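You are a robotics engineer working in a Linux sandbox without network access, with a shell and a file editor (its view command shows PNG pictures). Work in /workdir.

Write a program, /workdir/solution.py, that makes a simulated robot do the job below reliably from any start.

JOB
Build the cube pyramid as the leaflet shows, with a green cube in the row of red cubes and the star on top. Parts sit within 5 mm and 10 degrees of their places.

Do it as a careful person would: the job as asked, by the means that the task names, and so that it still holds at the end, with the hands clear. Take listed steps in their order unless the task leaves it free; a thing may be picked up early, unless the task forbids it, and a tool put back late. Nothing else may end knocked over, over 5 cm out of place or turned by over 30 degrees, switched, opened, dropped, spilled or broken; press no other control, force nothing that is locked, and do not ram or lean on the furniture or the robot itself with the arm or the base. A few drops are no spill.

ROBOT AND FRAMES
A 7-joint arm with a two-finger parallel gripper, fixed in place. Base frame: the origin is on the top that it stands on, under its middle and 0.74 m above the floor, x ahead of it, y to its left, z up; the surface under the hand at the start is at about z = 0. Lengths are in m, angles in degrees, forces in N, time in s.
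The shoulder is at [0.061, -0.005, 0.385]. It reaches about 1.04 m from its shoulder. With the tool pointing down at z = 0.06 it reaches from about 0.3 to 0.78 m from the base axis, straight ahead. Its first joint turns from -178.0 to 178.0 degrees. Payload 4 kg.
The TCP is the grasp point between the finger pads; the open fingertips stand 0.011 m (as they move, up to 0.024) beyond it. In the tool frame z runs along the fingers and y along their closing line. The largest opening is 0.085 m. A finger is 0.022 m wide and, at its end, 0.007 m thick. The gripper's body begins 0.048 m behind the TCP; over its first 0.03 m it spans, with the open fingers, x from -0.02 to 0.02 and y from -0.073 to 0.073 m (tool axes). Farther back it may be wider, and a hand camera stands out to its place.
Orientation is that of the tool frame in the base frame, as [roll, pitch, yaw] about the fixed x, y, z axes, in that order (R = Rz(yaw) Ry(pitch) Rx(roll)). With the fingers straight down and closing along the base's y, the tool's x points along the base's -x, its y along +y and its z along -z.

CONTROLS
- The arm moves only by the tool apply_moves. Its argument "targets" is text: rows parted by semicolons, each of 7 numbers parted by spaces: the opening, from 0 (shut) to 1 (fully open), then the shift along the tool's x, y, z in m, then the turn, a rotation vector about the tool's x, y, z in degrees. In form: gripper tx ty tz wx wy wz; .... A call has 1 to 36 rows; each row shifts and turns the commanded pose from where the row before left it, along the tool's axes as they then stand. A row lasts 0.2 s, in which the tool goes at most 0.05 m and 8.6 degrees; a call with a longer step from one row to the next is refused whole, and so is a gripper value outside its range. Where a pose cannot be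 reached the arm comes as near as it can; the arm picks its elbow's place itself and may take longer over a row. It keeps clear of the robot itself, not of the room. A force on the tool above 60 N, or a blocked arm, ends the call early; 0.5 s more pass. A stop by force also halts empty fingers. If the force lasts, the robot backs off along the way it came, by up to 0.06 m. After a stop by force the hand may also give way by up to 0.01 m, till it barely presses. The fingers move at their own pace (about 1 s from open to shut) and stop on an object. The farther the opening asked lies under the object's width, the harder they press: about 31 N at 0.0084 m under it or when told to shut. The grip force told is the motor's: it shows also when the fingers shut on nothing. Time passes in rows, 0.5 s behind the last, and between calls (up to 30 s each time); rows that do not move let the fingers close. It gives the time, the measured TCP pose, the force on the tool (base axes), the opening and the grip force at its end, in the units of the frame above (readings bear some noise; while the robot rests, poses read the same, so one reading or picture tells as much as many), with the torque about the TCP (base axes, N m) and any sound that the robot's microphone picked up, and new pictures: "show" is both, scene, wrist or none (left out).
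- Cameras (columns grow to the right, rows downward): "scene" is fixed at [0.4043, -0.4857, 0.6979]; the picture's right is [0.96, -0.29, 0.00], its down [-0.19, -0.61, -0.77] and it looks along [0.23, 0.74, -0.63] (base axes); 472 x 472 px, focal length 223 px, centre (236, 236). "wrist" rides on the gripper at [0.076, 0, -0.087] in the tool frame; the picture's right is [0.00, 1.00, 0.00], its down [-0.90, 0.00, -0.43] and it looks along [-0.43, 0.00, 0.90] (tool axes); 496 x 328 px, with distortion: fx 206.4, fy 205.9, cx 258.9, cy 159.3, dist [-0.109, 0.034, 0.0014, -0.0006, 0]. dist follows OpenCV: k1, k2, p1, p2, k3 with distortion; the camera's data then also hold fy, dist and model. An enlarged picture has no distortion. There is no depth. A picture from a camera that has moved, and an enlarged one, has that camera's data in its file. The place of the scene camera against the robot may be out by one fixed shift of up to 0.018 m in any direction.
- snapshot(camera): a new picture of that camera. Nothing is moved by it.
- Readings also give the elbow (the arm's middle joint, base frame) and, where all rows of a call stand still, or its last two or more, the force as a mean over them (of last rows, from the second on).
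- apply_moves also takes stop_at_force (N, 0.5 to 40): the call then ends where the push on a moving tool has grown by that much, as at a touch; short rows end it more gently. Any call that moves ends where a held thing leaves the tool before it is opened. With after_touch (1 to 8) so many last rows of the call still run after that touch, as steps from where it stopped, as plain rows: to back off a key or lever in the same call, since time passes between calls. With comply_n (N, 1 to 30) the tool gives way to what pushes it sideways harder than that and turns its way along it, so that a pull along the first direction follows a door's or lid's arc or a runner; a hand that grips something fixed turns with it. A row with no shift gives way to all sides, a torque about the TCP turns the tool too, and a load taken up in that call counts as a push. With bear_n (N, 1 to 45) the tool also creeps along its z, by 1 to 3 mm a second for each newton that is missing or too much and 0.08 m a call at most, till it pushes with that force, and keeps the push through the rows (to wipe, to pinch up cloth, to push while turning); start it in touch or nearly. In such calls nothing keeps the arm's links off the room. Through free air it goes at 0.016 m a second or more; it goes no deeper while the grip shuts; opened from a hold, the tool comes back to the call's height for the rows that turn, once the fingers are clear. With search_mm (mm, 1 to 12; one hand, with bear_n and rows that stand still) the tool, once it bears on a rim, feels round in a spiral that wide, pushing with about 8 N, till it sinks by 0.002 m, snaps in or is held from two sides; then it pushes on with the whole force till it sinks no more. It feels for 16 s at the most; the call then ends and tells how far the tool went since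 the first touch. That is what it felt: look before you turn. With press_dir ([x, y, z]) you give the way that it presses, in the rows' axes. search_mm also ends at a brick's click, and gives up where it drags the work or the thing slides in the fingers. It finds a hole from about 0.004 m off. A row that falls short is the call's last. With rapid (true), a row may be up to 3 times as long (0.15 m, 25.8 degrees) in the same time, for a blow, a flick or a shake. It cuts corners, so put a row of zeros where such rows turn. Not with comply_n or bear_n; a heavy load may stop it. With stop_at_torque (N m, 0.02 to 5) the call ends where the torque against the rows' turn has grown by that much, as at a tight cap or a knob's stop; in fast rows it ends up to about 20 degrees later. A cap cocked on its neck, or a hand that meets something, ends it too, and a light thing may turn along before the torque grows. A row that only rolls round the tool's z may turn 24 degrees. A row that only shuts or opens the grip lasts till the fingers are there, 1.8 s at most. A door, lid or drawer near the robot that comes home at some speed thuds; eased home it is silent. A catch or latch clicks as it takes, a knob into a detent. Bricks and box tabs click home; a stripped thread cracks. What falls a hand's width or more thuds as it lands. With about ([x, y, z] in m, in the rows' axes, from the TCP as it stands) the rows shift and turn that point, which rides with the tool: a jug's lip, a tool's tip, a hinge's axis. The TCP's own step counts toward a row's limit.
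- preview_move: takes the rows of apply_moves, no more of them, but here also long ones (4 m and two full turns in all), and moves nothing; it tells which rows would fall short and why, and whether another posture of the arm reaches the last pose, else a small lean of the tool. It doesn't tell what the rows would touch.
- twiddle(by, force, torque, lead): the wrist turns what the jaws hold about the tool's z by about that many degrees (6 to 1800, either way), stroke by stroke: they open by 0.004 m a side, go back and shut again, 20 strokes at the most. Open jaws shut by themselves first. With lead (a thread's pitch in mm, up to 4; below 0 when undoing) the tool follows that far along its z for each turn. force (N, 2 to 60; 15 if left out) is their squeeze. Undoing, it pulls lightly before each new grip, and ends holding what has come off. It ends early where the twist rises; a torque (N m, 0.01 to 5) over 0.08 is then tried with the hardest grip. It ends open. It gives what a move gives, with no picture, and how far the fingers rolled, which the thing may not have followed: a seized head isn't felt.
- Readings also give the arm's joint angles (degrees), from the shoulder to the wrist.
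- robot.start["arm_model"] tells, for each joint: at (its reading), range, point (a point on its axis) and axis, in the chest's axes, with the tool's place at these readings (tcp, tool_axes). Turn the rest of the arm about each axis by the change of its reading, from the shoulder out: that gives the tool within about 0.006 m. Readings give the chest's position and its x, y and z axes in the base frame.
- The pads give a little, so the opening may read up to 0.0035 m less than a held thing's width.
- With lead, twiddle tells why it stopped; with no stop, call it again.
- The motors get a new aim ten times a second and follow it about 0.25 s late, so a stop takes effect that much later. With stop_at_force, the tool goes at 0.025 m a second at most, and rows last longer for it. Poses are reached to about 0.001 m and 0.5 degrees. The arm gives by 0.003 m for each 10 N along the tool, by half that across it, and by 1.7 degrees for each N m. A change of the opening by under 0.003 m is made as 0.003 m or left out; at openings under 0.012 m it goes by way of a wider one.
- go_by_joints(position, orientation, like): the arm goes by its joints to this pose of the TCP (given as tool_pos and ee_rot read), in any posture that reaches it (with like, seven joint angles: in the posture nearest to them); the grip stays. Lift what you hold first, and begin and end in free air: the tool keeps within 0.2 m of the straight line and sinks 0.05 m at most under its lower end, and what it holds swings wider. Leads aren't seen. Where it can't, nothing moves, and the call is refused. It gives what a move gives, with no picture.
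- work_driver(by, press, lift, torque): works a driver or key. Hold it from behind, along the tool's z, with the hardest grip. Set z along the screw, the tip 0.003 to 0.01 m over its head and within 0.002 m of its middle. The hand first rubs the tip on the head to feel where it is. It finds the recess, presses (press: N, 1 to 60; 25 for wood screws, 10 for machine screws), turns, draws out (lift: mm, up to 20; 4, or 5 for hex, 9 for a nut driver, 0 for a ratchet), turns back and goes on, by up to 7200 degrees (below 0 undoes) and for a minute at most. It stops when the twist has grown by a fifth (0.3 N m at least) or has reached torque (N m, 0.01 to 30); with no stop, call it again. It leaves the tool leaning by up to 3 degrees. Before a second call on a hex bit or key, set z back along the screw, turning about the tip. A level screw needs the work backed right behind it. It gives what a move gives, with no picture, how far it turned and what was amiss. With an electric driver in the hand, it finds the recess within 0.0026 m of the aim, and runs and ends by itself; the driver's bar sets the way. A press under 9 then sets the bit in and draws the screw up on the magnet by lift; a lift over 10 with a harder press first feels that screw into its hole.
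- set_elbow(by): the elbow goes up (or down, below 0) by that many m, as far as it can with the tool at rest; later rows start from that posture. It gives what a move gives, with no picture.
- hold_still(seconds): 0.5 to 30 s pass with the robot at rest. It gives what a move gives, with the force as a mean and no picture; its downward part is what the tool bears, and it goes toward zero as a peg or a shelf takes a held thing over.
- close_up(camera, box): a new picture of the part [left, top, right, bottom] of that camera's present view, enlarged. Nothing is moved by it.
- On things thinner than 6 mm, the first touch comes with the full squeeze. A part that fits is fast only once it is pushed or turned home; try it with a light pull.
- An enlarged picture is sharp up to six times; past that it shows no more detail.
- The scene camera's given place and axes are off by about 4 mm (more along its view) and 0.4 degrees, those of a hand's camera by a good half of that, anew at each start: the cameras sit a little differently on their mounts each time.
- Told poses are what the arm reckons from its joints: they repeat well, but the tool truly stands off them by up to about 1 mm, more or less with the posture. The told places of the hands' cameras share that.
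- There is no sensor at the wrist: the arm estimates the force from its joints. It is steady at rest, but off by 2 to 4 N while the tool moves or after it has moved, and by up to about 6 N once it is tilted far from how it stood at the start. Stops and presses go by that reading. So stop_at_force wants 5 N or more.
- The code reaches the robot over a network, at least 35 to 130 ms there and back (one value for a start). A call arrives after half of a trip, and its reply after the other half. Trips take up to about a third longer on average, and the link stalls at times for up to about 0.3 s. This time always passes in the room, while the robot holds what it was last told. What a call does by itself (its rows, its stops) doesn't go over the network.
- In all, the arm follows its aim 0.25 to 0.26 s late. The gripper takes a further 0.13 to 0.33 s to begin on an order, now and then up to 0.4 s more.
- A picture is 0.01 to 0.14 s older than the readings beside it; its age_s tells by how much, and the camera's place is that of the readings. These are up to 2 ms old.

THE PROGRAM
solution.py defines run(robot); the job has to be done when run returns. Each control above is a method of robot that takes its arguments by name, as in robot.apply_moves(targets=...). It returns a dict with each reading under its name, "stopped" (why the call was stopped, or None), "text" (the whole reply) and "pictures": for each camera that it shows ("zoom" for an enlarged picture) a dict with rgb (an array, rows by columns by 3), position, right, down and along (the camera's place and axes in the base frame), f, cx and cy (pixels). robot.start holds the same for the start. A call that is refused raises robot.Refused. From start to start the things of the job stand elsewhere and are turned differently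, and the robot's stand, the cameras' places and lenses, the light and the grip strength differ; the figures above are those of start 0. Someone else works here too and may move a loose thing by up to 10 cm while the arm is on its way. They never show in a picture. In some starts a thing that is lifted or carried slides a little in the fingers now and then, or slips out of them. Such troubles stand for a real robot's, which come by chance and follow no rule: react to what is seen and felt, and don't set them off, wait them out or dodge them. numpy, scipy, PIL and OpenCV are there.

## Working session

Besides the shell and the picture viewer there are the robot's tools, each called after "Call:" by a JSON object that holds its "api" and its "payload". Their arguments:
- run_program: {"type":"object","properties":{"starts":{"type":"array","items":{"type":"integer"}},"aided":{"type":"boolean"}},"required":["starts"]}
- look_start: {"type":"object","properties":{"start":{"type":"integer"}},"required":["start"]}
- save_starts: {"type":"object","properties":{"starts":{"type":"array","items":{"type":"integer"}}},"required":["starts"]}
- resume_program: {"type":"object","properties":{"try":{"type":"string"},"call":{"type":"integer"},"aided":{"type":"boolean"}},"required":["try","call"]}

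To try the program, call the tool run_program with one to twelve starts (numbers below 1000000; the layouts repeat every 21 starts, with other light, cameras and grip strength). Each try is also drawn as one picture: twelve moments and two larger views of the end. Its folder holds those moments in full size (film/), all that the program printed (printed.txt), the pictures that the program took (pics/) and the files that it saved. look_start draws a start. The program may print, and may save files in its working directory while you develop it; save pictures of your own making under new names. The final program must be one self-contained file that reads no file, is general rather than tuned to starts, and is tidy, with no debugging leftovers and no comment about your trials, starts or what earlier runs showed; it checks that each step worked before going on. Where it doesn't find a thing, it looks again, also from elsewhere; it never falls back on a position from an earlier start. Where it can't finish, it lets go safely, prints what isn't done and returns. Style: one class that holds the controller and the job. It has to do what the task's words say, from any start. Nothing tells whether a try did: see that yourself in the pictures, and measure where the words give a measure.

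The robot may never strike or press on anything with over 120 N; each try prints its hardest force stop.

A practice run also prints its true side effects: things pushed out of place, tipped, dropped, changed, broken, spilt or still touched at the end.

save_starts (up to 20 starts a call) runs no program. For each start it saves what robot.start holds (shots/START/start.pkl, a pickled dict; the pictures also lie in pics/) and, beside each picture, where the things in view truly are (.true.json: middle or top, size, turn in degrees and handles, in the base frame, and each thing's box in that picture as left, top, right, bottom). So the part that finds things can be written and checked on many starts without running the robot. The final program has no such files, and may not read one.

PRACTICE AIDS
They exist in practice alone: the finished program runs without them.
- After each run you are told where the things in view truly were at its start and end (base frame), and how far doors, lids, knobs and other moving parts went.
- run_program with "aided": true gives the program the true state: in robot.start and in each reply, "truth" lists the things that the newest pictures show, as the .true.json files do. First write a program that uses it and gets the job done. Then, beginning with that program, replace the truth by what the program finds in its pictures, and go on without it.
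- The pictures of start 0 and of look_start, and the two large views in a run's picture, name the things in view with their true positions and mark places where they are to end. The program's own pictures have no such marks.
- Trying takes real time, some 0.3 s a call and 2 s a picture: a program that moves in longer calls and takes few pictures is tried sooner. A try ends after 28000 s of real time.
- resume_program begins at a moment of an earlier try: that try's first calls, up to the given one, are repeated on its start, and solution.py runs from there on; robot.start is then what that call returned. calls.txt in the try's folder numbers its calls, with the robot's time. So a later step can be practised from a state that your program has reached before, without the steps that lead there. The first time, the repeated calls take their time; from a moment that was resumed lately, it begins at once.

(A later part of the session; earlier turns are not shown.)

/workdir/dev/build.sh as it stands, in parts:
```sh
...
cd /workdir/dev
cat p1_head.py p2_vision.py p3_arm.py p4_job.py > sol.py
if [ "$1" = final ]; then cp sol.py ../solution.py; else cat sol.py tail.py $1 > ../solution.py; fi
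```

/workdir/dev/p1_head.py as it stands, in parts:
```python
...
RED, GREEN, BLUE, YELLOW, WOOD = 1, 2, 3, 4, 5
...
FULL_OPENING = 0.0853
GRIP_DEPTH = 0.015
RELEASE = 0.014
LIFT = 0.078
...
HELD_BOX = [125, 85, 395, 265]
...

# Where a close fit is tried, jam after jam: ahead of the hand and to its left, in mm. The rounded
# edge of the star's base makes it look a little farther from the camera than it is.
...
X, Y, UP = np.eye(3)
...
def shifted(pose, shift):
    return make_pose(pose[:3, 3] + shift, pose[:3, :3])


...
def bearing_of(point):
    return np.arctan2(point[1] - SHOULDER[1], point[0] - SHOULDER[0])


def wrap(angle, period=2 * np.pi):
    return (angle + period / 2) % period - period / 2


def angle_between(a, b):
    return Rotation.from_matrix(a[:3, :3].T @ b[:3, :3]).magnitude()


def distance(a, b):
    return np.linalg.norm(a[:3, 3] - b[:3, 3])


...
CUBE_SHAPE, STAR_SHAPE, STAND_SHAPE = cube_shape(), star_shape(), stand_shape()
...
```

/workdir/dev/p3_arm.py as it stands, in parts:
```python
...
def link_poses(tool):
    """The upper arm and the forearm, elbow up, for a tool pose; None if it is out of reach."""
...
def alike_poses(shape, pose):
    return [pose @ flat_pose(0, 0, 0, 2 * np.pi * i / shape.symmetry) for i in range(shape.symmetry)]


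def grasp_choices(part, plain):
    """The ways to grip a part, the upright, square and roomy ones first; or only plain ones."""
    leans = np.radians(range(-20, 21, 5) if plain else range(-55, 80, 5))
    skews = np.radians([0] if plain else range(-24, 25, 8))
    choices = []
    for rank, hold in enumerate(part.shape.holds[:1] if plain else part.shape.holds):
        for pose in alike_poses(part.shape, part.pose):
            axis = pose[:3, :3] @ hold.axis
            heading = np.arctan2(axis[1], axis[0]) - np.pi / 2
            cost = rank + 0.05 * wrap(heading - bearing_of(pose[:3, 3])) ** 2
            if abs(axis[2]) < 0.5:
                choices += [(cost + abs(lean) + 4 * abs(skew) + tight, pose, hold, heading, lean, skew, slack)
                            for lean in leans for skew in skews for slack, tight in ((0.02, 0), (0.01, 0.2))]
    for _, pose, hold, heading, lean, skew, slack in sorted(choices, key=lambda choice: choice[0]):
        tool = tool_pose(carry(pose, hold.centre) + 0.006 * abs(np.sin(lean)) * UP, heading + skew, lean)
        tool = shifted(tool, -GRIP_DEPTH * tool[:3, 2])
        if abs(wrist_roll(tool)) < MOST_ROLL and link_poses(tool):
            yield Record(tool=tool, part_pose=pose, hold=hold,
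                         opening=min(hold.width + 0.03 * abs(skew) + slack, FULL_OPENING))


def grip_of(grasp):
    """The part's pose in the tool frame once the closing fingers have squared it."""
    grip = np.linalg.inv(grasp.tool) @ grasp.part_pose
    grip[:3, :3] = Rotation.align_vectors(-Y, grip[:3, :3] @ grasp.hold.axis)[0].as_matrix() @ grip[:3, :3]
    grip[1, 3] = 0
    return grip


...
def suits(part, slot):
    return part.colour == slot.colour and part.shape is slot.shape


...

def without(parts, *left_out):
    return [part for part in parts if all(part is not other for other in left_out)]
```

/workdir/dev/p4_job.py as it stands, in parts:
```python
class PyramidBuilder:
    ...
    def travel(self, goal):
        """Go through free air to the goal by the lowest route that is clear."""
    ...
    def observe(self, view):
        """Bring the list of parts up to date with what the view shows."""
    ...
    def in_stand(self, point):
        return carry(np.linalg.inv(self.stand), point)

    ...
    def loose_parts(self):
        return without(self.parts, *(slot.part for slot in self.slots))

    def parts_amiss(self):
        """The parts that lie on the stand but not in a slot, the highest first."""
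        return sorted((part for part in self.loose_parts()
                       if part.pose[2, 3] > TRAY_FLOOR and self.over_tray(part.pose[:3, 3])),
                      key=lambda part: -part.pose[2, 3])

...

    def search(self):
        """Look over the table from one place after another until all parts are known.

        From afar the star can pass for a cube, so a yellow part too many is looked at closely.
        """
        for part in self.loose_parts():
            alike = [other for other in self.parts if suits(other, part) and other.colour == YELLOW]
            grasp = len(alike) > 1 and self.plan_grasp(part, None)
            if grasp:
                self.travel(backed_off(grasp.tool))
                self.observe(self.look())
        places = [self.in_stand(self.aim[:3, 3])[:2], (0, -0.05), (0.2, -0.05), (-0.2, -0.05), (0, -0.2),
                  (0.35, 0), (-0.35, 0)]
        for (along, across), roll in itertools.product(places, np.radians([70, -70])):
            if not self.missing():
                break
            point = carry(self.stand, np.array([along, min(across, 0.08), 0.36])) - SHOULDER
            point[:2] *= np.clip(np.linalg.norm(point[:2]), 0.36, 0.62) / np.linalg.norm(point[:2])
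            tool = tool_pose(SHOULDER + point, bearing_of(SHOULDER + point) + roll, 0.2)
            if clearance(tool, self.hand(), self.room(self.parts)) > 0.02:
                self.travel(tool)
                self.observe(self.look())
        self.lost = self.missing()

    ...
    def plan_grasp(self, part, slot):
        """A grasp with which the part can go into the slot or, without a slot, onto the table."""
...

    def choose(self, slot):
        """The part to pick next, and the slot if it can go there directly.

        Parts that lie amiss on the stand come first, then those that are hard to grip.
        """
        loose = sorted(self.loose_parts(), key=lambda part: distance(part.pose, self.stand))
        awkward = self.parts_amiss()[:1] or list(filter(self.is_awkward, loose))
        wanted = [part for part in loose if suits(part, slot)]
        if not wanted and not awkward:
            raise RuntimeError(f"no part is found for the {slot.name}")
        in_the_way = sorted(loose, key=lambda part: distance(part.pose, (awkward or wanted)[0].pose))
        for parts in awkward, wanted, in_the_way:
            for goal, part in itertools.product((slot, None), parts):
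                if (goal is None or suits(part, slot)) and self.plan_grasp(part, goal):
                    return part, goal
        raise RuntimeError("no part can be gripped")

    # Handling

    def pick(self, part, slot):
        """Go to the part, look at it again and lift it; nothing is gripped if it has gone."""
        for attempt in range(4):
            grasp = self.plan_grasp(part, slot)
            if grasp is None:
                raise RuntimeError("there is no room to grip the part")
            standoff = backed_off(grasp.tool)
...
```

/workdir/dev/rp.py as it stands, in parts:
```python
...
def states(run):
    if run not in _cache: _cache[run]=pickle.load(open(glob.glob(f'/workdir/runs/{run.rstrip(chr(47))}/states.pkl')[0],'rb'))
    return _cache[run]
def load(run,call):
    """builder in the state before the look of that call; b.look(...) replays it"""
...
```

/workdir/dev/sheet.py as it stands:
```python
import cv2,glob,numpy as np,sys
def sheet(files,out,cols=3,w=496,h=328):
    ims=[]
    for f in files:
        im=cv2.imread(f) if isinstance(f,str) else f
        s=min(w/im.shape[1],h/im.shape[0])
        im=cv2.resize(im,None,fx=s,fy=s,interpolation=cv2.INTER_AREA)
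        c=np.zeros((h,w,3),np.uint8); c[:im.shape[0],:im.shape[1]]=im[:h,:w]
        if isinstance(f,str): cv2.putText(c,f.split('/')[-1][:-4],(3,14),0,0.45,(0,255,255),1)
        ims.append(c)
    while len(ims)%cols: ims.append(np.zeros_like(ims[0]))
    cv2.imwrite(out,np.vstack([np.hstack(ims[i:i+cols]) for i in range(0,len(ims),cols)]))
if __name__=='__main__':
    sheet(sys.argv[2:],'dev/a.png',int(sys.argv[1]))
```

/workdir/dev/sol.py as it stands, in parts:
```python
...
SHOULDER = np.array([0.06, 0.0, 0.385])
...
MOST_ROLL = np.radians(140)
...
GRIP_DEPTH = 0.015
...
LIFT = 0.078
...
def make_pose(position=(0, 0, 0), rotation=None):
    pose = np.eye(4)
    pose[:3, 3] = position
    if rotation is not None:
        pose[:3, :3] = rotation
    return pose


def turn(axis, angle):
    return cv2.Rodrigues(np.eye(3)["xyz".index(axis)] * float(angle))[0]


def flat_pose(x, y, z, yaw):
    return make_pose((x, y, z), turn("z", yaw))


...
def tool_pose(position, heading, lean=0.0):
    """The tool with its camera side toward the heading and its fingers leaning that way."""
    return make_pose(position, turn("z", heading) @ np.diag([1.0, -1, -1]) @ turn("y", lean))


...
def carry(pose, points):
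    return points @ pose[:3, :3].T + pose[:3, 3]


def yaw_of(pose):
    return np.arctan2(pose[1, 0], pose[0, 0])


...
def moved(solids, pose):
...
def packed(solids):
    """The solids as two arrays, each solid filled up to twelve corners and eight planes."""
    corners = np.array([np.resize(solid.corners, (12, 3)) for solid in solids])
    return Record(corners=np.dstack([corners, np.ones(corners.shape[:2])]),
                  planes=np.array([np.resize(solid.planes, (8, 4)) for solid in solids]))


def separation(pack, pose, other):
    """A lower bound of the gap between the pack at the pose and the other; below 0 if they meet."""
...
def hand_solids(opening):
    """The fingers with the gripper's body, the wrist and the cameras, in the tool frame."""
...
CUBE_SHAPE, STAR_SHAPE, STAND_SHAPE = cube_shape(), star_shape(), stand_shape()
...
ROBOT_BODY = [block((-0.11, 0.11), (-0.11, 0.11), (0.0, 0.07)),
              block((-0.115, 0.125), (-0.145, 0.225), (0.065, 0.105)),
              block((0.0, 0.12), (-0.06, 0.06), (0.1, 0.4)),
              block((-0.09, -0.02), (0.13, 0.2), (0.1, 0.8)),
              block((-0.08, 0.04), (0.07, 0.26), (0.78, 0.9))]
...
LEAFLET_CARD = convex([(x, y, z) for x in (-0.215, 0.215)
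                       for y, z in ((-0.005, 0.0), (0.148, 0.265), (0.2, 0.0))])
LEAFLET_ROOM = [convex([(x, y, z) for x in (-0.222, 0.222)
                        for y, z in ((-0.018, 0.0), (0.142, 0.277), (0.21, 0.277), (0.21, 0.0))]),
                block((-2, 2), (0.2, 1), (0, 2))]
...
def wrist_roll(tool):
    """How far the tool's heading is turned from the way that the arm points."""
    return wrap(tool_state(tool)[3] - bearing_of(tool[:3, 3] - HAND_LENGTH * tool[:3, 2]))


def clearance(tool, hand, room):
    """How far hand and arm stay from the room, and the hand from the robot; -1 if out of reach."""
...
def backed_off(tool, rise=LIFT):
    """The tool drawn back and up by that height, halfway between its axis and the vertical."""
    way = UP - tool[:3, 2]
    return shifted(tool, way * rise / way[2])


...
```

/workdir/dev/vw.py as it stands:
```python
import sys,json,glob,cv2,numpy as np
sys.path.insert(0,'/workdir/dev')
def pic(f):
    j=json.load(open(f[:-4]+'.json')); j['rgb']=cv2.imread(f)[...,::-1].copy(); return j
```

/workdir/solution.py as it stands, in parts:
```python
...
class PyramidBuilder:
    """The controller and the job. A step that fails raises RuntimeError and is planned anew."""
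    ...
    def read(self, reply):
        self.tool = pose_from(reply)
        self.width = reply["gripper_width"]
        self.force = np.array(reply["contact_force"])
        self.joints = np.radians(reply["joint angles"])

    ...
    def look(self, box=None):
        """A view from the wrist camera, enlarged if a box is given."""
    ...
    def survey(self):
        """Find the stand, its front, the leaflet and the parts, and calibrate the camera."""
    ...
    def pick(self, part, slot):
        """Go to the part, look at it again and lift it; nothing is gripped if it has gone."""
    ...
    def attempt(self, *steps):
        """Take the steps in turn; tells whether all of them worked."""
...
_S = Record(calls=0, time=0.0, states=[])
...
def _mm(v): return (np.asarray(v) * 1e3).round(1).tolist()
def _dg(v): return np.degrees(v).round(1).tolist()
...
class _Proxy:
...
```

View /workdir/dev/a.png

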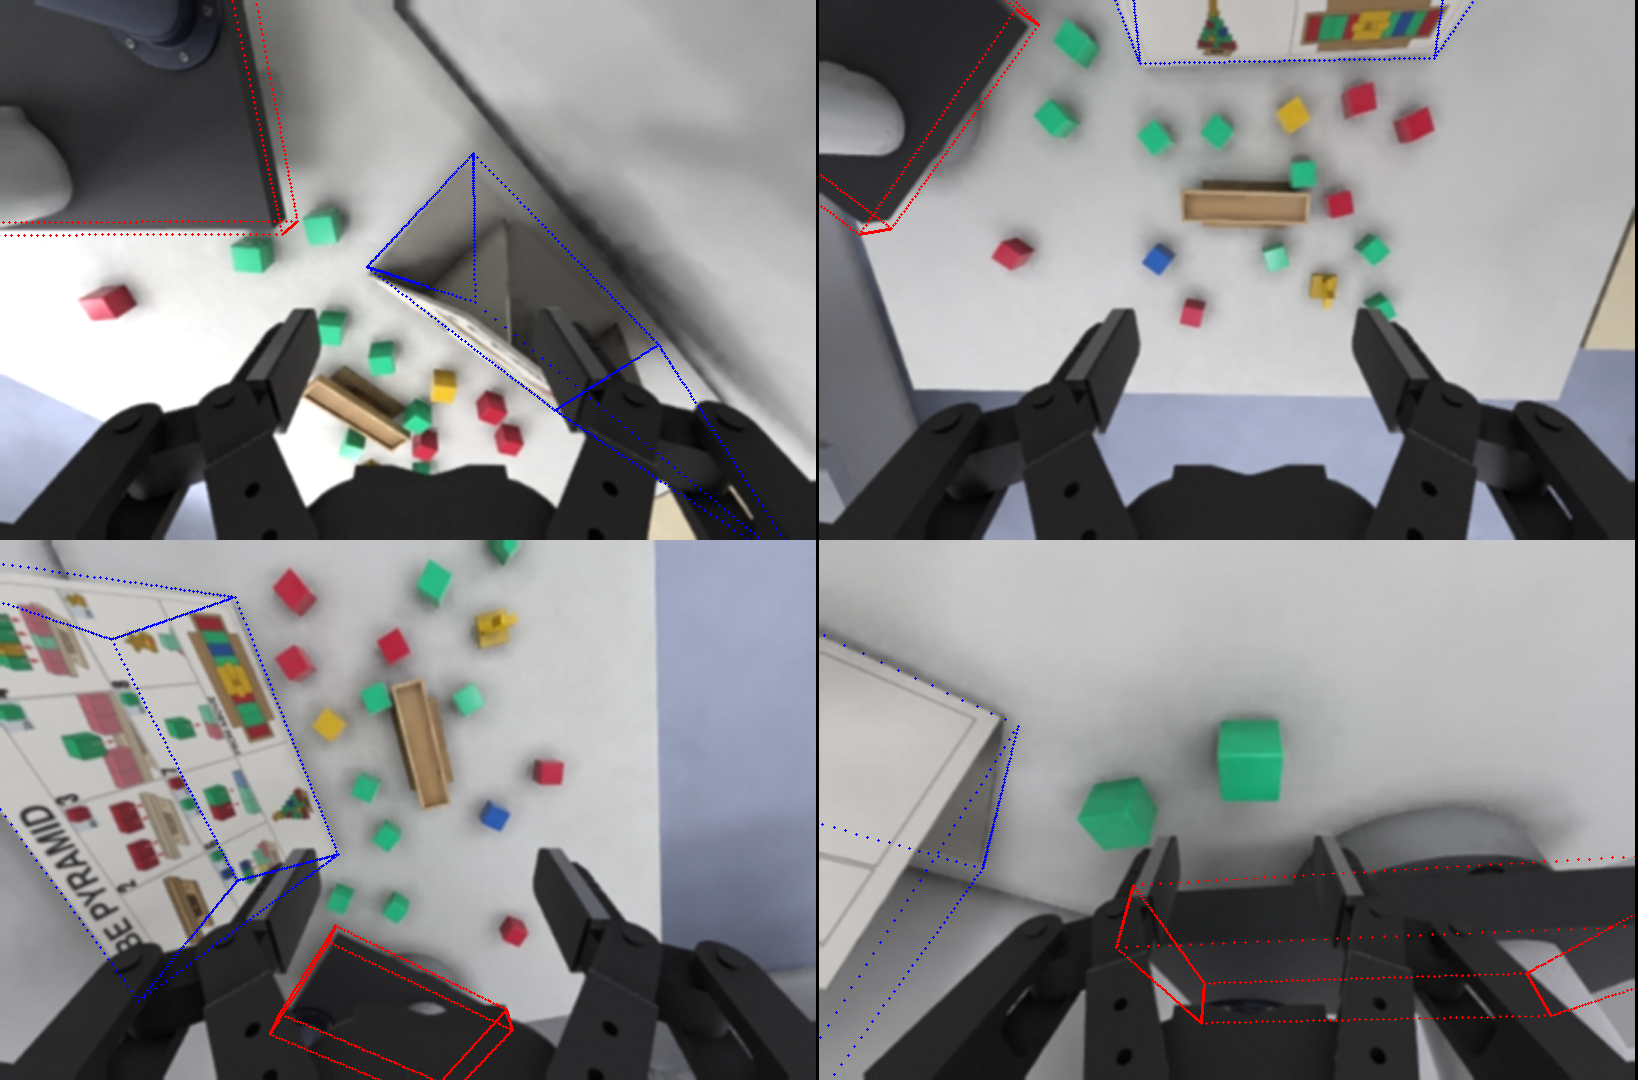

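```bash
cd /workdir/dev; nproc; cat > t32.py <<'E'
from rp import *
import json,time
from multiprocessing import Pool
def layout(n):
    d=sorted(glob.glob(f'/workdir/runs/01[56]_start{n}'))
    run=d[-1].split('/')[-1] if d else None
    if n==0:
        run=sorted(x for x in glob.glob('/workdir/runs/0*_start0/states.pkl'))[-1].split('/')[-2]
    S=states(run)
    st=[s for s in S if len(s['parts'])>=15][0]
    b=load(run,st['call']); return b
def job(n):
    b=layout(n); rng=np.random.default_rng(n); parts=b.parts; out=[]
    for p in parts:
        for k in range(9):
            if k==0: pose=p.pose
            else:
                a,r=rng.uniform(0,7),rng.uniform(.04,.1)
                pose=flat_pose(p.pose[0,3]+r*np.cos(a),p.pose[1,3]+r*np.sin(a),p.pose[2,3],yaw_of(p.pose)+rng.uniform(-.8,.8))
            q=Record(colour=p.colour,shape=p.shape,pose=pose,span=.2)
            b.parts=[q]
            fixed=packed(ROBOT_BODY[:1]+moved([LEAFLET_CARD],b.leaflet)+moved(STAND_SHAPE.solids,b.stand)+moved(LEAFLET_ROOM[1:],b.leaflet))
            if k and separation(packed(q.shape.solids),pose,fixed)<0.01: continue
            t=time.time(); g=b.plan_grasp(q,None)
            out.append((n,k,p.shape is STAR_SHAPE,pose[:3,3],carry(np.linalg.inv(b.leaflet),pose[:3,3]),b.in_stand(pose[:3,3]),g is not None,time.time()-t,np.degrees(yaw_of(pose))))
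    return out
if __name__=='__main__':
    res=sum(Pool(4).map(job,range(21)),[])
    print(len(res),'fail',sum(not r[6] for r in res),'time',max(r[7] for r in res))
    for r in res:
        if not r[6]: print(r[0],r[1],'star' if r[2] else '',r[3][:2].round(3),'r',round(np.linalg.norm(r[3][:2]-SHOULDER[:2]),2),'leaf',r[4][:2].round(3),'stand',r[5][:2].round(3),round(r[8]))
E
OMP_NUM_THREADS=1 OPENBLAS_NUM_THREADS=1 python3 t32.py
```

```text
2
2514 fail 35 time 6.047889471054077
0 1  [0.104 0.199] r 0.2 leaf [-0.376 -0.119] stand [-0.357  0.096] 68
3 2  [-0.059  0.195] r 0.23 leaf [-0.53 -0.31] stand [-0.469 -0.055] 105
3 7  [0.031 0.217] r 0.22 leaf [-0.442 -0.281] stand [-0.378 -0.033] 80
3 8  [-0.032  0.192] r 0.21 leaf [-0.503 -0.311] stand [-0.441 -0.058] 48
4 4  [0.096 0.167] r 0.17 leaf [-0.233 -0.286] stand [-0.314 -0.083] 17
4 5  [0.629 0.473] r 0.74 leaf [0.28  0.052] stand [0.219 0.224] 61
5 1  [0.585 0.483] r 0.71 leaf [0.251 0.033] stand [0.226 0.232] 22
5 8  [0.593 0.52 ] r 0.74 leaf [0.258 0.07 ] stand [0.235 0.269] -17
5 3  [0.047 0.213] r 0.21 leaf [-0.281 -0.249] stand [-0.313 -0.036] -36
5 5  [-0.039  0.227] r 0.25 leaf [-0.367 -0.237] stand [-0.399 -0.022] 40
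5 8  [0.029 0.189] r 0.19 leaf [-0.299 -0.273] stand [-0.331 -0.06 ] -12
10 3  [0.098 0.213] r 0.22 leaf [-0.227 -0.301] stand [-0.289 -0.068] 35
10 1  [-0.031  0.208] r 0.23 leaf [-0.325 -0.216] stand [-0.385  0.019] 58
10 7 star [0.213 0.808] r 0.82 leaf [0.263 0.055] stand [0.212 0.272] 10
11 1  [0.943 0.196] r 0.9 leaf [-0.314  0.06 ] stand [-0.316  0.278] -25
11 3  [0.944 0.2  ] r 0.91 leaf [-0.317  0.058] stand [-0.319  0.276] 31
11 7  [0.864 0.218] r 0.83 leaf [-0.275 -0.011] stand [-0.276  0.207] 7
13 3  [0.884 0.574] r 1.0 leaf [-0.464 -0.101] stand [-0.491  0.119] 71
13 5  [0.918 0.62 ] r 1.06 leaf [-0.521 -0.108] stand [-0.547  0.11 ] 30
13 6  [0.89  0.589] r 1.02 leaf [-0.48  -0.107] stand [-0.506  0.112] 55
13 7  [0.86  0.643] r 1.03 leaf [-0.497 -0.166] stand [-0.523  0.052] 78
14 0 star [ 0.903 -0.037] r 0.84 leaf [ 0.459 -0.25 ] stand [ 0.393 -0.087] 83
15 4  [0.068 0.203] r 0.2 leaf [-0.316 -0.161] stand [-0.341  0.054] 70
15 7  [0.12  0.159] r 0.17 leaf [-0.265 -0.206] stand [-0.289  0.01 ] 28
15 1  [0.053 0.231] r 0.23 leaf [-0.331 -0.133] stand [-0.357  0.082] 36
15 5  [-0.011  0.218] r 0.23 leaf [-0.395 -0.144] stand [-0.421  0.069] 72
15 6  [-0.014  0.218] r 0.23 leaf [-0.398 -0.144] stand [-0.424  0.069] 87
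15 7  [0.066 0.195] r 0.19 leaf [-0.318 -0.169] stand [-0.344  0.046] 103
17 0  [0.145 0.237] r 0.25 leaf [-0.295  0.014] stand [-0.239  0.216] 5
17 3  [0.159 0.275] r 0.29 leaf [-0.258  0.029] stand [-0.202  0.233] -3
17 4  [0.082 0.229] r 0.23 leaf [-0.343  0.055] stand [-0.288  0.255] -31
19 7  [ 0.397 -0.713] r 0.79 leaf [ 0.287 -0.003] stand [0.303 0.197] 116
20 2  [0.912 0.229] r 0.88 leaf [-0.316  0.023] stand [-0.317  0.232] 30
20 5  [0.925 0.232] r 0.9 leaf [-0.327  0.03 ] stand [-0.328  0.239] 33
20 6  [0.905 0.186] r 0.87 leaf [-0.281  0.05 ] stand [-0.281  0.258] 77
```

```bash
cd /workdir/dev; grep -E "PICK|SET DOWN|TROUBLE|GONE|NEW|MOVED" ../runs/016_start14/log.txt | head -20; grep -E "GONE|MOVED" ../runs/01[56]_*/log.txt | cut -c9-140 | head -40
```

```text
[21 33s]   NEW 16
[21 33s] PICK red@[185.1, -32.9, 18.0] yaw -4.7 tilt 0.0 for None
[47 72s] PICK red@[392.9, 7.1, 18.0] yaw 38.1 tilt 0.0 for red cube 2 of row 1
[69 104s] PICK red@[396.6, 117.2, 18.0] yaw 70.0 tilt 0.0 for red cube 5 of row 1
[91 134s] PICK red@[565.9, -104.6, 18.0] yaw -1.0 tilt 0.0 for red cube 4 of row 1
[112 162s] PICK green@[564.9, 136.8, 18.0] yaw 43.0 tilt 0.0 for green cube 3 of row 1
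[139 198s] PICK green@[601.5, 2.1, 18.0] yaw 29.7 tilt 0.0 for green cube 1 of row 2
[157 226s] PICK yellow@[638.8, 101.7, 18.0] yaw 2.2 tilt 0.0 for yellow cube 2 of row 2
[175 252s] PICK green@[485.4, 155.6, 18.0] yaw 5.9 tilt 0.0 for green cube 3 of row 2
[193 277s] PICK green@[485.7, -55.5, 18.0] yaw 4.8 tilt 0.0 for green cube 4 of row 2
[210 302s] PICK green@[712.4, -49.2, 18.0] yaw 67.7 tilt 0.0 for green cube 1 of row 3
[228 328s] PICK green@[332.5, -110.8, 18.0] yaw 72.7 tilt 0.0 for green cube 2 of row 3
[246 353s] PICK blue@[469.4, -123.0, 18.0] yaw -14.0 tilt 0.0 for blue cube 3 of row 3
[265 379s] PICK red@[330.7, 91.1, 18.0] yaw 15.3 tilt 0.0 for red cube 1 of row 4
[282 404s] PICK green@[262.4, 191.6, 18.0] yaw 65.5 tilt 0.0 for green cube 2 of row 4
[301 434s] PICK green@[821.4, 53.8, 18.0] yaw 26.2 tilt 0.0 for green cube 1 of row 5
[304 439s]   GONE yellow*@[902.6, -37.1, 14.1] yaw 83.1 tilt 109.8
[304 439s]   NEW yellow*@[883.8, -39.8, 31.5] yaw 63.8 tilt 0.0
[319 461s] PICK yellow*@[883.8, -39.8, 31.5] yaw 63.8 tilt 0.0 for None
[326 475s] SET DOWN
015_start2/log.txt:[24 38s]   MOVED red@[769.3, -345.8, 18.0] yaw 27.7 tilt 0.0 4.5
015_start2/log.txt:[34 53s]   MOVED green@[481.5, -9.4, 18.0] yaw 72.5 tilt 0.0 6.0
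015_start2/log.txt:[34 53s]   MOVED green@[541.3, -70.8, 18.0] yaw 3.4 tilt 0.0 4.2
015_start3/log.txt:[39 63s]   GONE yellow@[644.3, 140.0, 18.0] yaw 37.0 tilt 0.0
015_start3/log.txt:[256 352s]   GONE blue@[-8.1, 274.1, 18.0] yaw 87.0 tilt 0.0
015_start4/log.txt:[39 66s]   GONE yellow@[748.6, 251.6, 18.0] yaw 81.1 tilt 0.0
015_start4/log.txt:[154 236s]   GONE yellow@[555.9, 204.2, 18.0] yaw -2.2 tilt 0.0
015_start4/log.txt:[190 290s]   GONE yellow@[556.4, 205.7, 18.0] yaw -2.5 tilt 0.0
015_start5/log.txt:[40 63s]   GONE green@[110.8, 357.3, 18.0] yaw 0.0 tilt 0.0
015_start5/log.txt:[146 205s]   MOVED blue@[9.9, 238.4, 18.0] yaw -5.9 tilt 0.0 5.0
015_start6/log.txt:[497 752s]   GONE yellow@[757.3, 145.1, 18.0] yaw -5.2 tilt 0.0
015_start6/log.txt:[497 752s]   GONE yellow*@[793.6, 142.1, 26.8] yaw 28.7 tilt 82.8
015_start7/log.txt:[27 44s]   GONE yellow*@[500.5, 316.3, 31.5] yaw 79.4 tilt 0.0
015_start7/log.txt:[124 172s]   GONE yellow*@[502.9, 402.1, 31.5] yaw 82.7 tilt 0.0
015_start8/log.txt:[31 53s]   MOVED green@[321.5, 321.8, 18.0] yaw 3.9 tilt 0.0 6.1
015_start8/log.txt:[59 88s]   MOVED green@[324.0, 318.0, 18.0] yaw 4.2 tilt 0.0 4.5
016_start11/log.txt:[135 204s]   GONE green@[450.2, 270.2, 18.0] yaw 70.3 tilt 0.0
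016_start12/log.txt:[24 41s]   MOVED red@[845.3, 271.5, 18.0] yaw 58.7 tilt 0.0 4.1
016_start12/log.txt:[56 89s]   GONE yellow*@[646.6, 271.0, 31.5] yaw 125.7 tilt 0.0
016_start14/log.txt:[304 439s]   GONE yellow*@[902.6, -37.1, 14.1] yaw 83.1 tilt 109.8
016_start15/log.txt:[31 53s]   MOVED green@[329.9, 307.8, 18.0] yaw -1.0 tilt 0.0 5.3
016_start15/log.txt:[31 53s]   MOVED green@[311.9, 241.3, 18.0] yaw -5.3 tilt 0.0 4.9
016_start17/log.txt:[260 401s]   MOVED green@[183.0, 143.9, 18.0] yaw -6.1 tilt 0.0 5.0
016_start18/log.txt:[31 53s]   MOVED green@[151.8, 320.8, 18.0] yaw 40.8 tilt 0.0 5.5
```

```bash
cd /workdir/dev; cat > t33.py <<'E'
from t32 import *
import sol
CASES=[(4,.629,.473,61),(5,.585,.483,22),(5,.593,.52,-17),(11,.943,.196,-25),(11,.944,.2,31),(11,.864,.218,7),(17,.145,.237,5),(17,.159,.275,-3),(19,.397,-.713,116),(20,.912,.229,30),(20,.925,.232,33),(20,.905,.186,77),(15,.053,.231,36),(13,.884,.574,71),(0,.104,.199,68),(15,.12,.159,28)]
def job(c):
    b=layout(c[0]); b.parts=[]
    room=b.room([]); out={}
    for name,skews,offs in (('base',range(-24,25,8),[(0,0)]),('skew40',range(-40,41,8),[(0,0)]),('up',range(-24,25,8),[(0,.009)]),('x',range(-24,25,8),[(.007,0),(-.007,0)]),('xup',range(-24,25,8),[(.007,.009),(-.007,.009)]),('side',range(-24,25,8),[(0,0)])):
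        best=(-1,)
        for q in range(4):
            for skew in np.radians(skews):
                opening=.036+.03*abs(skew)+.01; hand=packed(hand_solids(opening))
                for lean in np.radians(range(-55,80,10)):
                    for dx,dz in offs:
                      for roll in ((0,) if name!='side' else (-.2,.2)):
                        t=tool_pose(np.array([c[1],c[2],.018+.006*abs(np.sin(lean))]),np.radians(c[3]+90*q)+skew,lean)@make_pose((0,0,0),turn('x',roll))@make_pose((dx,0,-GRIP_DEPTH-dz))
                        if abs(wrist_roll(t))>MOST_ROLL: continue
                        m=1
                        for r in np.linspace(0,LIFT,5):
                            m=min(m,clearance(backed_off(t,r),hand,room)-.002-.05*r)
                            if m<best[0]: break
                        if m>best[0]: best=(m,np.degrees(skew).round(),np.degrees(lean).round())
        out[name]=round(best[0]*1e3,1)
    return c,out
if __name__=='__main__':
    for c,o in Pool(2).map(job,CASES): print(c,{k:float(v) for k,v in o.items()})
E
OMP_NUM_THREADS=1 OPENBLAS_NUM_THREADS=1 python3 t33.py
```

```text
(4, 0.629, 0.473, 61) {'base': -8.5, 'skew40': 6.8, 'up': -6.9, 'x': -8.5, 'xup': -6.9, 'side': 4.6}
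(5, 0.585, 0.483, 22) {'base': -9.4, 'skew40': -9.4, 'up': -6.0, 'x': -6.1, 'xup': -5.5, 'side': 2.9}
(5, 0.593, 0.52, -17) {'base': -23.6, 'skew40': -15.8, 'up': -20.8, 'x': -23.4, 'xup': -20.8, 'side': -10.5}
(11, 0.943, 0.196, -25) {'base': -13.7, 'skew40': -13.7, 'up': -4.1, 'x': -13.7, 'xup': -1.1, 'side': -6.1}
(11, 0.944, 0.2, 31) {'base': -30.0, 'skew40': -15.0, 'up': -29.2, 'x': -30.5, 'xup': -27.3, 'side': -0.2}
(11, 0.864, 0.218, 7) {'base': -1.6, 'skew40': 0.6, 'up': -1.4, 'x': -1.3, 'xup': -1.1, 'side': 2.5}
(17, 0.145, 0.237, 5) {'base': -2.2, 'skew40': 3.6, 'up': 5.2, 'x': -1.9, 'xup': 6.6, 'side': 4.3}
(17, 0.159, 0.275, -3) {'base': -8.6, 'skew40': 0.8, 'up': -9.1, 'x': -8.4, 'xup': -7.5, 'side': 0.9}
(19, 0.397, -0.713, 116) {'base': -2.0, 'skew40': 10.8, 'up': -0.8, 'x': 4.8, 'xup': 2.4, 'side': 6.8}
(20, 0.912, 0.229, 30) {'base': -19.1, 'skew40': -1.8, 'up': -20.8, 'x': -16.5, 'xup': -17.5, 'side': 6.8}
(20, 0.925, 0.232, 33) {'base': -15.4, 'skew40': -0.7, 'up': -15.4, 'x': -12.1, 'xup': -11.8, 'side': 6.8}
(20, 0.905, 0.186, 77) {'base': -25.5, 'skew40': -25.5, 'up': -21.2, 'x': -25.5, 'xup': -20.7, 'side': -29.8}
(15, 0.053, 0.231, 36) {'base': -9.6, 'skew40': 1.5, 'up': -4.6, 'x': -4.0, 'xup': 1.1, 'side': -5.1}
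(13, 0.884, 0.574, 71) {'base': -1000.0, 'skew40': -1000.0, 'up': -1000.0, 'x': -1000.0, 'xup': -1000.0, 'side': -1000.0}
(0, 0.104, 0.199, 68) {'base': -13.1, 'skew40': -6.5, 'up': -5.8, 'x': -9.4, 'xup': -7.0, 'side': -9.3}
(15, 0.12, 0.159, 28) {'base': -5.9, 'skew40': -5.9, 'up': 0.4, 'x': -0.7, 'xup': 5.4, 'side': -5.8}
```

```bash
cd /workdir/dev; cat build.sh; python3 - <<'E'
import re
s=open('p3_arm.py').read()
old=s[s.index('def grasp_choices'):s.index('def grip_of')]
new='''def grasp_choices(part, plain):
    """The ways to grip a part, the upright, square, deep and roomy ones first; or only plain ones."""
    leans = np.radians(range(-20, 21, 5) if plain else range(-55, 80, 5))
    skews = np.radians([0] if plain else range(-24, 25, 8))
    choices = []
    for rank, hold in enumerate(part.shape.holds[:1] if plain else part.shape.holds):
        for pose in alike_poses(part.shape, part.pose):
            axis = pose[:3, :3] @ hold.axis
            heading = np.arctan2(axis[1], axis[0]) - np.pi / 2
            cost = rank + 0.05 * wrap(heading - bearing_of(pose[:3, 3])) ** 2
            if abs(axis[2]) < 0.5:
                choices += [(cost + abs(lean) + 4 * abs(skew) + extra, pose, hold, heading, lean, skew, slack, back)
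                            for lean in leans for skew in skews for slack, back, extra in GRIPS[:2 if plain else 3]]
    for _, pose, hold, heading, lean, skew, slack, back in sorted(choices, key=lambda choice: choice[0]):
        tool = tool_pose(carry(pose, hold.centre) + 0.006 * abs(np.sin(lean)) * UP, heading + skew, lean)
        tool = shifted(tool, -back * tool[:3, 2])
        if abs(wrist_roll(tool)) < MOST_ROLL and link_poses(tool):
            yield Record(tool=tool, part_pose=pose, hold=hold,
                         opening=min(hold.width + 0.03 * abs(skew) + slack, FULL_OPENING))


'''
open('p3_arm.py','w').write(s.replace(old,new))
s=open('p1_head.py').read()
s=s.replace("GRIP_DEPTH = 0.015\n","")
s=s.replace("# Where a close fit is tried","""# Ways to grip: the spare opening, how far the TCP stays back from the middle, and the drawback.
GRIPS = [(0.02, 0.015, 0.0), (0.01, 0.015, 0.2), (0.01, 0.024, 0.9)]

# Where a close fit is tried""")
open('p1_head.py','w').write(s)
E
grep -n GRIP_DEPTH p*.py
cat > probe.py <<'E'

def run(robot):
    global grasp_choices
    b=PyramidBuilder(_Proxy(robot)); _S.m0=b.mount
    b.survey()
    old=grasp_choices
    cubes=sorted([p for p in b.parts if p.shape is CUBE_SHAPE],key=lambda p:-min(distance(p.pose,q.pose) for q in without(b.parts,p))+(abs(np.linalg.norm(p.pose[:2,3])-.5)>.2))
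    for part,(skew,back,lean) in zip(cubes,[(8,.015,0),(16,.015,0),(24,.015,0),(32,.015,0),(40,.015,0),(24,.024,0),(24,.024,30),(-32,.024,30),(16,.024,55)]):
        def choices(part,plain):
            if plain: yield from old(part,plain); return
            for pose in sorted(alike_poses(part.shape,part.pose),key=lambda p:abs(wrap(yaw_of(p)-bearing_of(p[:3,3])))):
                tool=tool_pose(pose[:3,3]+0.006*abs(np.sin(np.radians(lean)))*UP,yaw_of(pose)+np.radians(skew),np.radians(lean))
                tool=shifted(tool,-back*tool[:3,2])
                if abs(wrist_roll(tool))<MOST_ROLL and link_poses(tool):
                    yield Record(tool=tool,part_pose=pose,hold=part.shape.holds[0],opening=.036+.03*abs(np.radians(skew))+.01)
        grasp_choices=choices
        so=b.set_opening
        def sop(o):
            so(o)
            if o==0: print('skew',skew,back,lean,'width',b.width,b.force)
        b.set_opening=sop
        ok=b.attempt(lambda:b.pick(part,None))
        b.set_opening=so
        if b.held:
            g=b.held.grip.copy(); b.look(HELD_BOX)
            print('  held',b.width,_mm(b.held.grip[:3,3]-g[:3,3]),_dg(angle_between(g,b.held.grip)),round(_S.fit.share,2))
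            b.attempt(b.set_down)
E
./build.sh; cat probe.py >> ../solution.py
```

```text
#!/bin/sh
cd /workdir/dev
cat p1_head.py p2_vision.py p3_arm.py p4_job.py > sol.py
if [ "$1" = final ]; then cp sol.py ../solution.py; else cat sol.py tail.py $1 > ../solution.py; fi
```

Call:
{"api": "run_program", "payload": {"starts": [0,12]}}

```text
start 0: the program ran to its end; ended at 175 s after 116 calls; force stops 0; side effects: none; picture: runs/017_start0/film.png
truly, at the start (base frame, m): cube middle [0.431, 0.265, 0.018], turned 153.0 degrees; cube middle [0.388, 0.171, 0.018], turned -90.0 degrees; cube middle [0.767, -0.028, 0.018], turned -53.0 degrees; cube middle [0.466, 0.188, 0.018], turned 99.0 degrees; cube middle [0.593, -0.088, 0.018], turned -75.0 degrees; cube middle [0.426, -0.076, 0.018], turned -164.0 degrees; cube middle [0.56, 0.249, 0.018], turned 165.0 degrees; cube middle [0.578, 0.132, 0.018], turned -49.0 degrees; cube middle [0.8, 0.041, 0.018], turned 131.0 degrees; cube middle [0.667, 0.162, 0.018], turned -3.0 degrees; cube middle [0.282, 0.165, 0.018], turned 38.0 degrees; cube middle [0.154, 0.159, 0.018], turned 152.0 degrees; cube middle [0.577, 0.017, 0.018], turned -164.0 degrees; cube middle [0.415, 0.036, 0.018], turned 55.0 degrees; cube middle [0.243, 0.235, 0.018], turned 5.0 degrees; star topper middle [0.776, 0.138, 0.032], turned -159.0 degrees
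truly, at the end (base frame, m): cube middle [0.431, 0.266, 0.018], turned 153.0 degrees; cube middle [0.388, 0.171, 0.018], turned -90.0 degrees; cube middle [0.767, -0.028, 0.018], turned -53.0 degrees; cube middle [0.466, 0.188, 0.018], turned 99.0 degrees; cube middle [0.593, -0.088, 0.018], turned -74.0 degrees; cube middle [0.434, -0.074, 0.018], turned 169.0 degrees; cube middle [0.684, -0.075, 0.018], turned 174.0 degrees; cube middle [0.578, 0.132, 0.018], turned -49.0 degrees; cube middle [0.8, 0.041, 0.018], turned 131.0 degrees; cube middle [0.661, 0.2, 0.018], turned 19.0 degrees; cube middle [0.282, 0.165, 0.018], turned 38.0 degrees; cube middle [0.154, 0.159, 0.018], turned 152.0 degrees; cube middle [0.577, 0.017, 0.018], turned -164.0 degrees; cube middle [0.685, 0.05, 0.018], turned 5.0 degrees; cube middle [0.243, 0.235, 0.018], turned 5.0 degrees; star topper middle [0.776, 0.138, 0.032], turned -159.0 degrees
skew 8 0.015 0 width 0.036 [0.2 0.5 1. ]
  held 0.036 [0.3, -0.0, -0.6] 0.1 0.98
skew 16 0.015 0 width 0.036 [-0.4  2.7  2.1]
  held 0.036 [1.3, 0.0, -0.2] 0.0 0.93
skew 24 0.015 0 width 0.0365 [0.5 2.  1.2]
  held 0.0365 [1.4, -0.1, -0.1] 0.1 0.89
skew 32 0.015 0 width 0.0496 [0.3 0.2 1.8]
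Setback: the grip failed.
skew 40 0.015 0 width 0.0505 [1.3 1.3 2. ]
Setback: the grip failed.
skew 24 0.024 0 width 0.036 [0.8 0.6 1.9]
  held 0.036 [-1.9, -0.0, -0.0] 0.0 0.95
Setback: there is no room to grip the part.
skew -32 0.024 30 width 0.0493 [-1.3  0.7  1.3]
Setback: the grip failed.
Setback: there is no room to grip the part.

start 12: the program ran to its end; ended at 161 s after 108 calls; force stops 0; side effects: none; picture: runs/017_start12/film.png
truly, at the start (base frame, m): cube middle [0.146, 0.284, 0.018], turned 106.0 degrees; cube middle [0.228, 0.31, 0.018], turned 2.0 degrees; cube middle [0.829, 0.347, 0.018], turned 168.0 degrees; cube middle [0.362, 0.091, 0.018], turned -7.0 degrees; cube middle [0.845, 0.272, 0.018], turned -122.0 degrees; cube middle [0.384, 0.154, 0.018], turned -140.0 degrees; cube middle [0.572, 0.387, 0.018], turned 40.0 degrees; cube middle [0.186, 0.215, 0.018], turned -168.0 degrees; cube middle [0.759, 0.269, 0.018], turned 10.0 degrees; cube middle [0.685, 0.102, 0.018], turned 70.0 degrees; cube middle [0.067, 0.371, 0.018], turned -18.0 degrees; cube middle [0.402, 0.384, 0.018], turned 114.0 degrees; cube middle [0.594, 0.139, 0.018], turned 0.0 degrees; cube middle [0.468, 0.353, 0.018], turned -139.0 degrees; cube middle [0.514, 0.083, 0.018], turned -80.0 degrees; star topper middle [0.647, 0.271, 0.032], turned -55.0 degrees
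truly, at the end (base frame, m): cube middle [0.146, 0.284, 0.018], turned 106.0 degrees; cube middle [0.26, 0.3, 0.018], turned -34.0 degrees; cube middle [0.829, 0.347, 0.018], turned 168.0 degrees; cube middle [0.362, 0.091, 0.018], turned -7.0 degrees; cube middle [0.845, 0.272, 0.018], turned -122.0 degrees; cube middle [0.384, 0.154, 0.018], turned -140.0 degrees; cube middle [0.66, 0.177, 0.018], turned 16.0 degrees; cube middle [0.186, 0.215, 0.018], turned -168.0 degrees; cube middle [0.759, 0.269, 0.018], turned 10.0 degrees; cube middle [0.685, 0.103, 0.018], turned 71.0 degrees; cube middle [0.159, 0.349, 0.018], turned -15.0 degrees; cube middle [0.402, 0.384, 0.018], turned 114.0 degrees; cube middle [0.594, 0.138, 0.018], turned 0.0 degrees; cube middle [0.468, 0.353, 0.018], turned -139.0 degrees; cube middle [0.513, 0.083, 0.018], turned -80.0 degrees; star topper middle [0.647, 0.271, 0.032], turned -55.0 degrees
skew 8 0.015 0 width 0.036 [-1.1 -0.9  1.5]
  held 0.036 [-0.1, 0.0, -0.2] 0.0 0.97
skew 16 0.015 0 width 0.036 [-0.4 -0.1 -0.2]
  held 0.036 [0.5, 0.0, -0.3] 0.0 0.99
skew 24 0.015 0 width 0.0476 [-0.4 -0.5 -0.4]
Setback: the grip failed.
skew 32 0.015 0 width 0.0497 [ 0.  -0.4  1. ]
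Setback: the grip failed.
skew 40 0.015 0 width 0.0508 [-0.8  0.2  2. ]
Setback: the grip failed.
skew 24 0.024 0 width 0.036 [-0.7 -0.5  3.1]
  held 0.036 [5.9, -0.0, 0.2] 0.0 0.98
Setback: there is no room to grip the part.
skew -32 0.024 30 width 0.0493 [ 1.1 -1.6  0.4]
Setback: the grip failed.
Setback: there is no room to grip the part.
```

```bash
cd /workdir/dev; cat > t34.py <<'E'
from t32 import *
b=layout(17); others=[p for p in b.parts if np.linalg.norm(p.pose[:2,3]-(.145,.237))>.02]
for label,parts in (('alone',[]),('with',others)):
  room=b.room(parts)
  for skew in (0,6,12,18,24):
    row=[]
    for dx,back in ((0,.015),(0,.024),(0,.027),(.006,.024),(-.006,.024)):
        best=(-1,)
        for q in range(4):
            for s in np.radians([skew,-skew]):
                opening=.036+.03*abs(s)+.01; hand=packed(hand_solids(opening))
                for lean in np.radians(range(-55,80,5)):
                    t=tool_pose(np.array([.146,.238,.018+.006*abs(np.sin(lean))]),np.radians(5+90*q)+s,lean)@make_pose((dx,0,-back))
                    if abs(wrist_roll(t))>MOST_ROLL: continue
                    m=1
                    for r in np.linspace(0,LIFT,5):
                        m=min(m,clearance(backed_off(t,r),hand,room)-.002-.05*r)
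                        if m<best[0]: break
                    if m>best[0]: best=(m,round(5+90*q+np.degrees(s)),round(np.degrees(lean)))
        row.append((round(float(best[0])*1e3,1),*best[1:]))
    print(label,skew,row)
E
python3 t34.py
```

```text
alone 0 [(-7.5, 5, -5), (-4.1, 185, 5), (-3.5, 5, -5), (0.7, 5, 0), (0.7, 185, 0)]
alone 6 [(-5.6, -1, -5), (-4.0, -1, -5), (-2.7, 11, -5), (3.6, 11, 0), (3.6, 191, 0)]
alone 12 [(-5.0, -7, -5), (-4.0, 197, 5), (-2.4, 17, -5), (5.9, 17, 0), (5.9, 197, 0)]
alone 18 [(-3.1, 23, -10), (-1.3, -13, -55), (1.0, 167, 50), (6.5, 23, 0), (6.5, 203, 0)]
alone 24 [(-1.8, 161, 60), (6.0, 161, 60), (6.2, -19, -50), (7.5, 29, 0), (7.5, 209, 0)]
with 0 [(-7.5, 5, -5), (-4.1, 185, 5), (-3.5, 5, -5), (0.7, 5, 0), (0.7, 185, 0)]
with 6 [(-5.6, -1, -5), (-4.0, -1, -5), (-2.7, 11, -5), (3.6, 11, 0), (3.6, 191, 0)]
with 12 [(-5.0, -7, -5), (-4.0, 197, 5), (-2.4, 17, -5), (5.9, 17, 0), (5.9, 197, 0)]
with 18 [(-3.1, 23, -10), (-1.7, 167, 50), (1.0, 167, 50), (6.5, 23, 0), (6.5, 203, 0)]
with 24 [(-2.5, 29, -10), (0.6, -19, -45), (2.7, 161, 45), (7.5, 29, 0), (7.5, 209, 0)]
```

```bash
cd /workdir/dev; python3 - <<'E'
s=open('p3_arm.py').read()
old=s[s.index('def grasp_choices'):s.index('def grip_of')]
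new='''def grasp_choices(part, plain):
    """The ways to grip a part, the upright, square, deep and roomy ones first; or only plain ones.

    A cube squares itself between the closing fingers if the hand is not too skew to it.
    """
    leans = np.radians(range(-20, 21, 5) if plain else range(-55, 80, 5))
    skews = np.radians([0] if plain else range(-18, 19, 6))
    choices = []
    for rank, hold in enumerate(part.shape.holds[:1] if plain else part.shape.holds):
        for pose in alike_poses(part.shape, part.pose):
            axis = pose[:3, :3] @ hold.axis
            heading = np.arctan2(axis[1], axis[0]) - np.pi / 2
            cost = rank + 0.05 * wrap(heading - bearing_of(pose[:3, 3])) ** 2
            if abs(axis[2]) < 0.5:
                choices += [(cost + abs(lean) + 4 * abs(skew) + way.cost, pose, hold, heading, lean, skew, way)
                            for lean in leans for skew in skews for way in FULL_GRIPS + EDGE_GRIPS * (not plain)]
    for _, pose, hold, heading, lean, skew, way in sorted(choices, key=lambda choice: choice[0]):
        tool = tool_pose(carry(pose, hold.centre) + 0.006 * abs(np.sin(lean)) * UP, heading + skew, lean)
        tool = tool @ make_pose(way.shift)
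        if abs(wrist_roll(tool)) < MOST_ROLL and link_poses(tool):
            yield Record(tool=tool, part_pose=pose, hold=hold,
                         opening=min(hold.width + 0.03 * abs(skew) + way.spare, FULL_OPENING))


'''
open('p3_arm.py','w').write(s.replace(old,new))
s=open('p1_head.py').read()
a=s.index("# Ways to grip"); b=s.index("# Where a close fit is tried")
s=s[:a]+"""# Ways to grip: the TCP's shift from the part's middle along the tool's axes, and the spare opening.
FULL_GRIPS = [Record(shift=(0, 0, -0.015), spare=0.02, cost=0.0), Record(shift=(0, 0, -0.015), spare=0.01, cost=0.2)]
EDGE_GRIPS = [Record(shift=(x, 0, -0.024), spare=0.01, cost=1.2) for x in (-0.006, 0.006)]

"""+s[b:]
open('p1_head.py','w').write(s)

s=open('p4_job.py').read()
old=s[s.index('    def choose(self, slot):'):s.index('    # Handling')]
new='''    def choose(self, slot):
        """The part to pick next, and the slot if it can go there directly.

        Parts that lie amiss on the stand come first, then those that are hard to grip. Where
        such a part or a wanted one can't be gripped, its neighbours are taken away.
        """
        loose = sorted(self.loose_parts(), key=lambda part: distance(part.pose, self.stand))
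        awkward = self.parts_amiss()[:1] or list(filter(self.is_awkward, loose))
        wanted = [part for part in loose if suits(part, slot)]
        for parts in awkward, neighbours(loose, awkward), wanted, neighbours(loose, wanted):
            for goal, part in itertools.product((slot, None), parts):
                if (goal is None or suits(part, slot)) and self.plan_grasp(part, goal):
                    return part, goal
        for part in wanted:
            self.look_closely(part)
        raise RuntimeError(f"no part can be had for the {slot.name}")

'''
s=s.replace(old,new)
old=s[s.index('        for part in self.loose_parts():\n            alike'):s.index('        places = [self.in_stand')]
new='''        for part in self.loose_parts():
            if part.colour == YELLOW and sum(suits(other, part) for other in self.parts) > 1:
                self.look_closely(part)
'''
s=s.replace(old,new)
s=s.replace('''    def search(self):''','''    def look_closely(self, part):
        """Observe a part from as near and as steeply as the hand has room for."""
        hand, room = self.hand(), self.room(self.parts)
        for back, lean, roll in itertools.product((0.1, 0.16, 0.25), np.radians([0, 20, -20, 40, 60]),
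                                                  np.radians([0, 60, -60])):
            tool = tool_pose(part.pose[:3, 3], bearing_of(part.pose[:3, 3]) + roll, lean) @ make_pose(-back * UP)
            if clearance(tool, hand, room) > 0.02:
                self.travel(tool)
                self.observe(self.look())
                return

    def search(self):''')
open('p4_job.py','w').write(s)
s=open('p3_arm.py').read()
s=s.replace('''def without(parts''','''def neighbours(parts, others):
    return [part for part in parts if any(0 < distance(part.pose, other.pose) < 0.1 for other in others)]


def without(parts''')
open('p3_arm.py','w').write(s)
E
./build.sh; OMP_NUM_THREADS=1 OPENBLAS_NUM_THREADS=1 python3 t32.py | awk '{print}' | head -70
```

```text
2514 fail 32 time 12.67922067642212
0 1  [0.104 0.198] r 0.2 leaf [-0.378 -0.117] stand [-0.358  0.095] 68
3 2  [-0.059  0.195] r 0.23 leaf [-0.53 -0.31] stand [-0.469 -0.055] 105
3 8  [-0.032  0.192] r 0.21 leaf [-0.503 -0.311] stand [-0.441 -0.058] 48
4 4  [0.096 0.167] r 0.17 leaf [-0.233 -0.286] stand [-0.314 -0.083] 17
4 5  [0.629 0.473] r 0.74 leaf [0.28  0.052] stand [0.219 0.224] 61
4 8  [0.725 0.546] r 0.86 leaf [0.371 0.132] stand [0.315 0.297] 105
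5 1  [0.585 0.483] r 0.71 leaf [0.251 0.033] stand [0.226 0.232] 22
5 8  [0.593 0.52 ] r 0.74 leaf [0.258 0.07 ] stand [0.235 0.269] -17
5 3  [0.047 0.213] r 0.21 leaf [-0.281 -0.249] stand [-0.313 -0.036] -36
5 5  [-0.039  0.227] r 0.25 leaf [-0.367 -0.237] stand [-0.399 -0.022] 40
5 8  [0.029 0.189] r 0.19 leaf [-0.299 -0.273] stand [-0.331 -0.06 ] -12
10 3  [0.098 0.213] r 0.22 leaf [-0.227 -0.301] stand [-0.289 -0.068] 35
10 1  [-0.031  0.208] r 0.23 leaf [-0.325 -0.216] stand [-0.385  0.019] 58
10 7 star [0.213 0.808] r 0.82 leaf [0.263 0.055] stand [0.212 0.272] 10
11 1  [0.943 0.196] r 0.9 leaf [-0.314  0.06 ] stand [-0.316  0.278] -25
11 3  [0.944 0.2  ] r 0.91 leaf [-0.317  0.058] stand [-0.319  0.276] 31
11 7  [0.864 0.218] r 0.83 leaf [-0.275 -0.011] stand [-0.276  0.207] 7
13 1  [0.787 0.651] r 0.98 leaf [-0.452 -0.224] stand [-0.477 -0.004] 96
13 3  [0.884 0.574] r 1.0 leaf [-0.464 -0.101] stand [-0.491  0.119] 71
13 5  [0.918 0.62 ] r 1.06 leaf [-0.521 -0.108] stand [-0.547  0.11 ] 30
13 6  [0.89  0.589] r 1.02 leaf [-0.48  -0.107] stand [-0.506  0.112] 55
13 7  [0.86  0.643] r 1.03 leaf [-0.497 -0.166] stand [-0.523  0.052] 78
14 0 star [ 0.903 -0.037] r 0.84 leaf [ 0.459 -0.25 ] stand [ 0.393 -0.087] 83
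15 4  [0.068 0.203] r 0.2 leaf [-0.316 -0.161] stand [-0.341  0.054] 70
15 1  [0.053 0.231] r 0.23 leaf [-0.331 -0.133] stand [-0.357  0.082] 36
15 7  [0.066 0.195] r 0.19 leaf [-0.318 -0.169] stand [-0.344  0.046] 103
17 3  [0.159 0.275] r 0.29 leaf [-0.258  0.029] stand [-0.202  0.233] -3
17 4  [0.082 0.229] r 0.23 leaf [-0.343  0.055] stand [-0.288  0.255] -31
19 7  [ 0.397 -0.713] r 0.79 leaf [ 0.287 -0.003] stand [0.303 0.197] 116
20 2  [0.912 0.229] r 0.88 leaf [-0.316  0.023] stand [-0.317  0.232] 30
20 5  [0.925 0.232] r 0.9 leaf [-0.327  0.03 ] stand [-0.328  0.239] 33
20 6  [0.905 0.186] r 0.87 leaf [-0.281  0.05 ] stand [-0.281  0.258] 77
```

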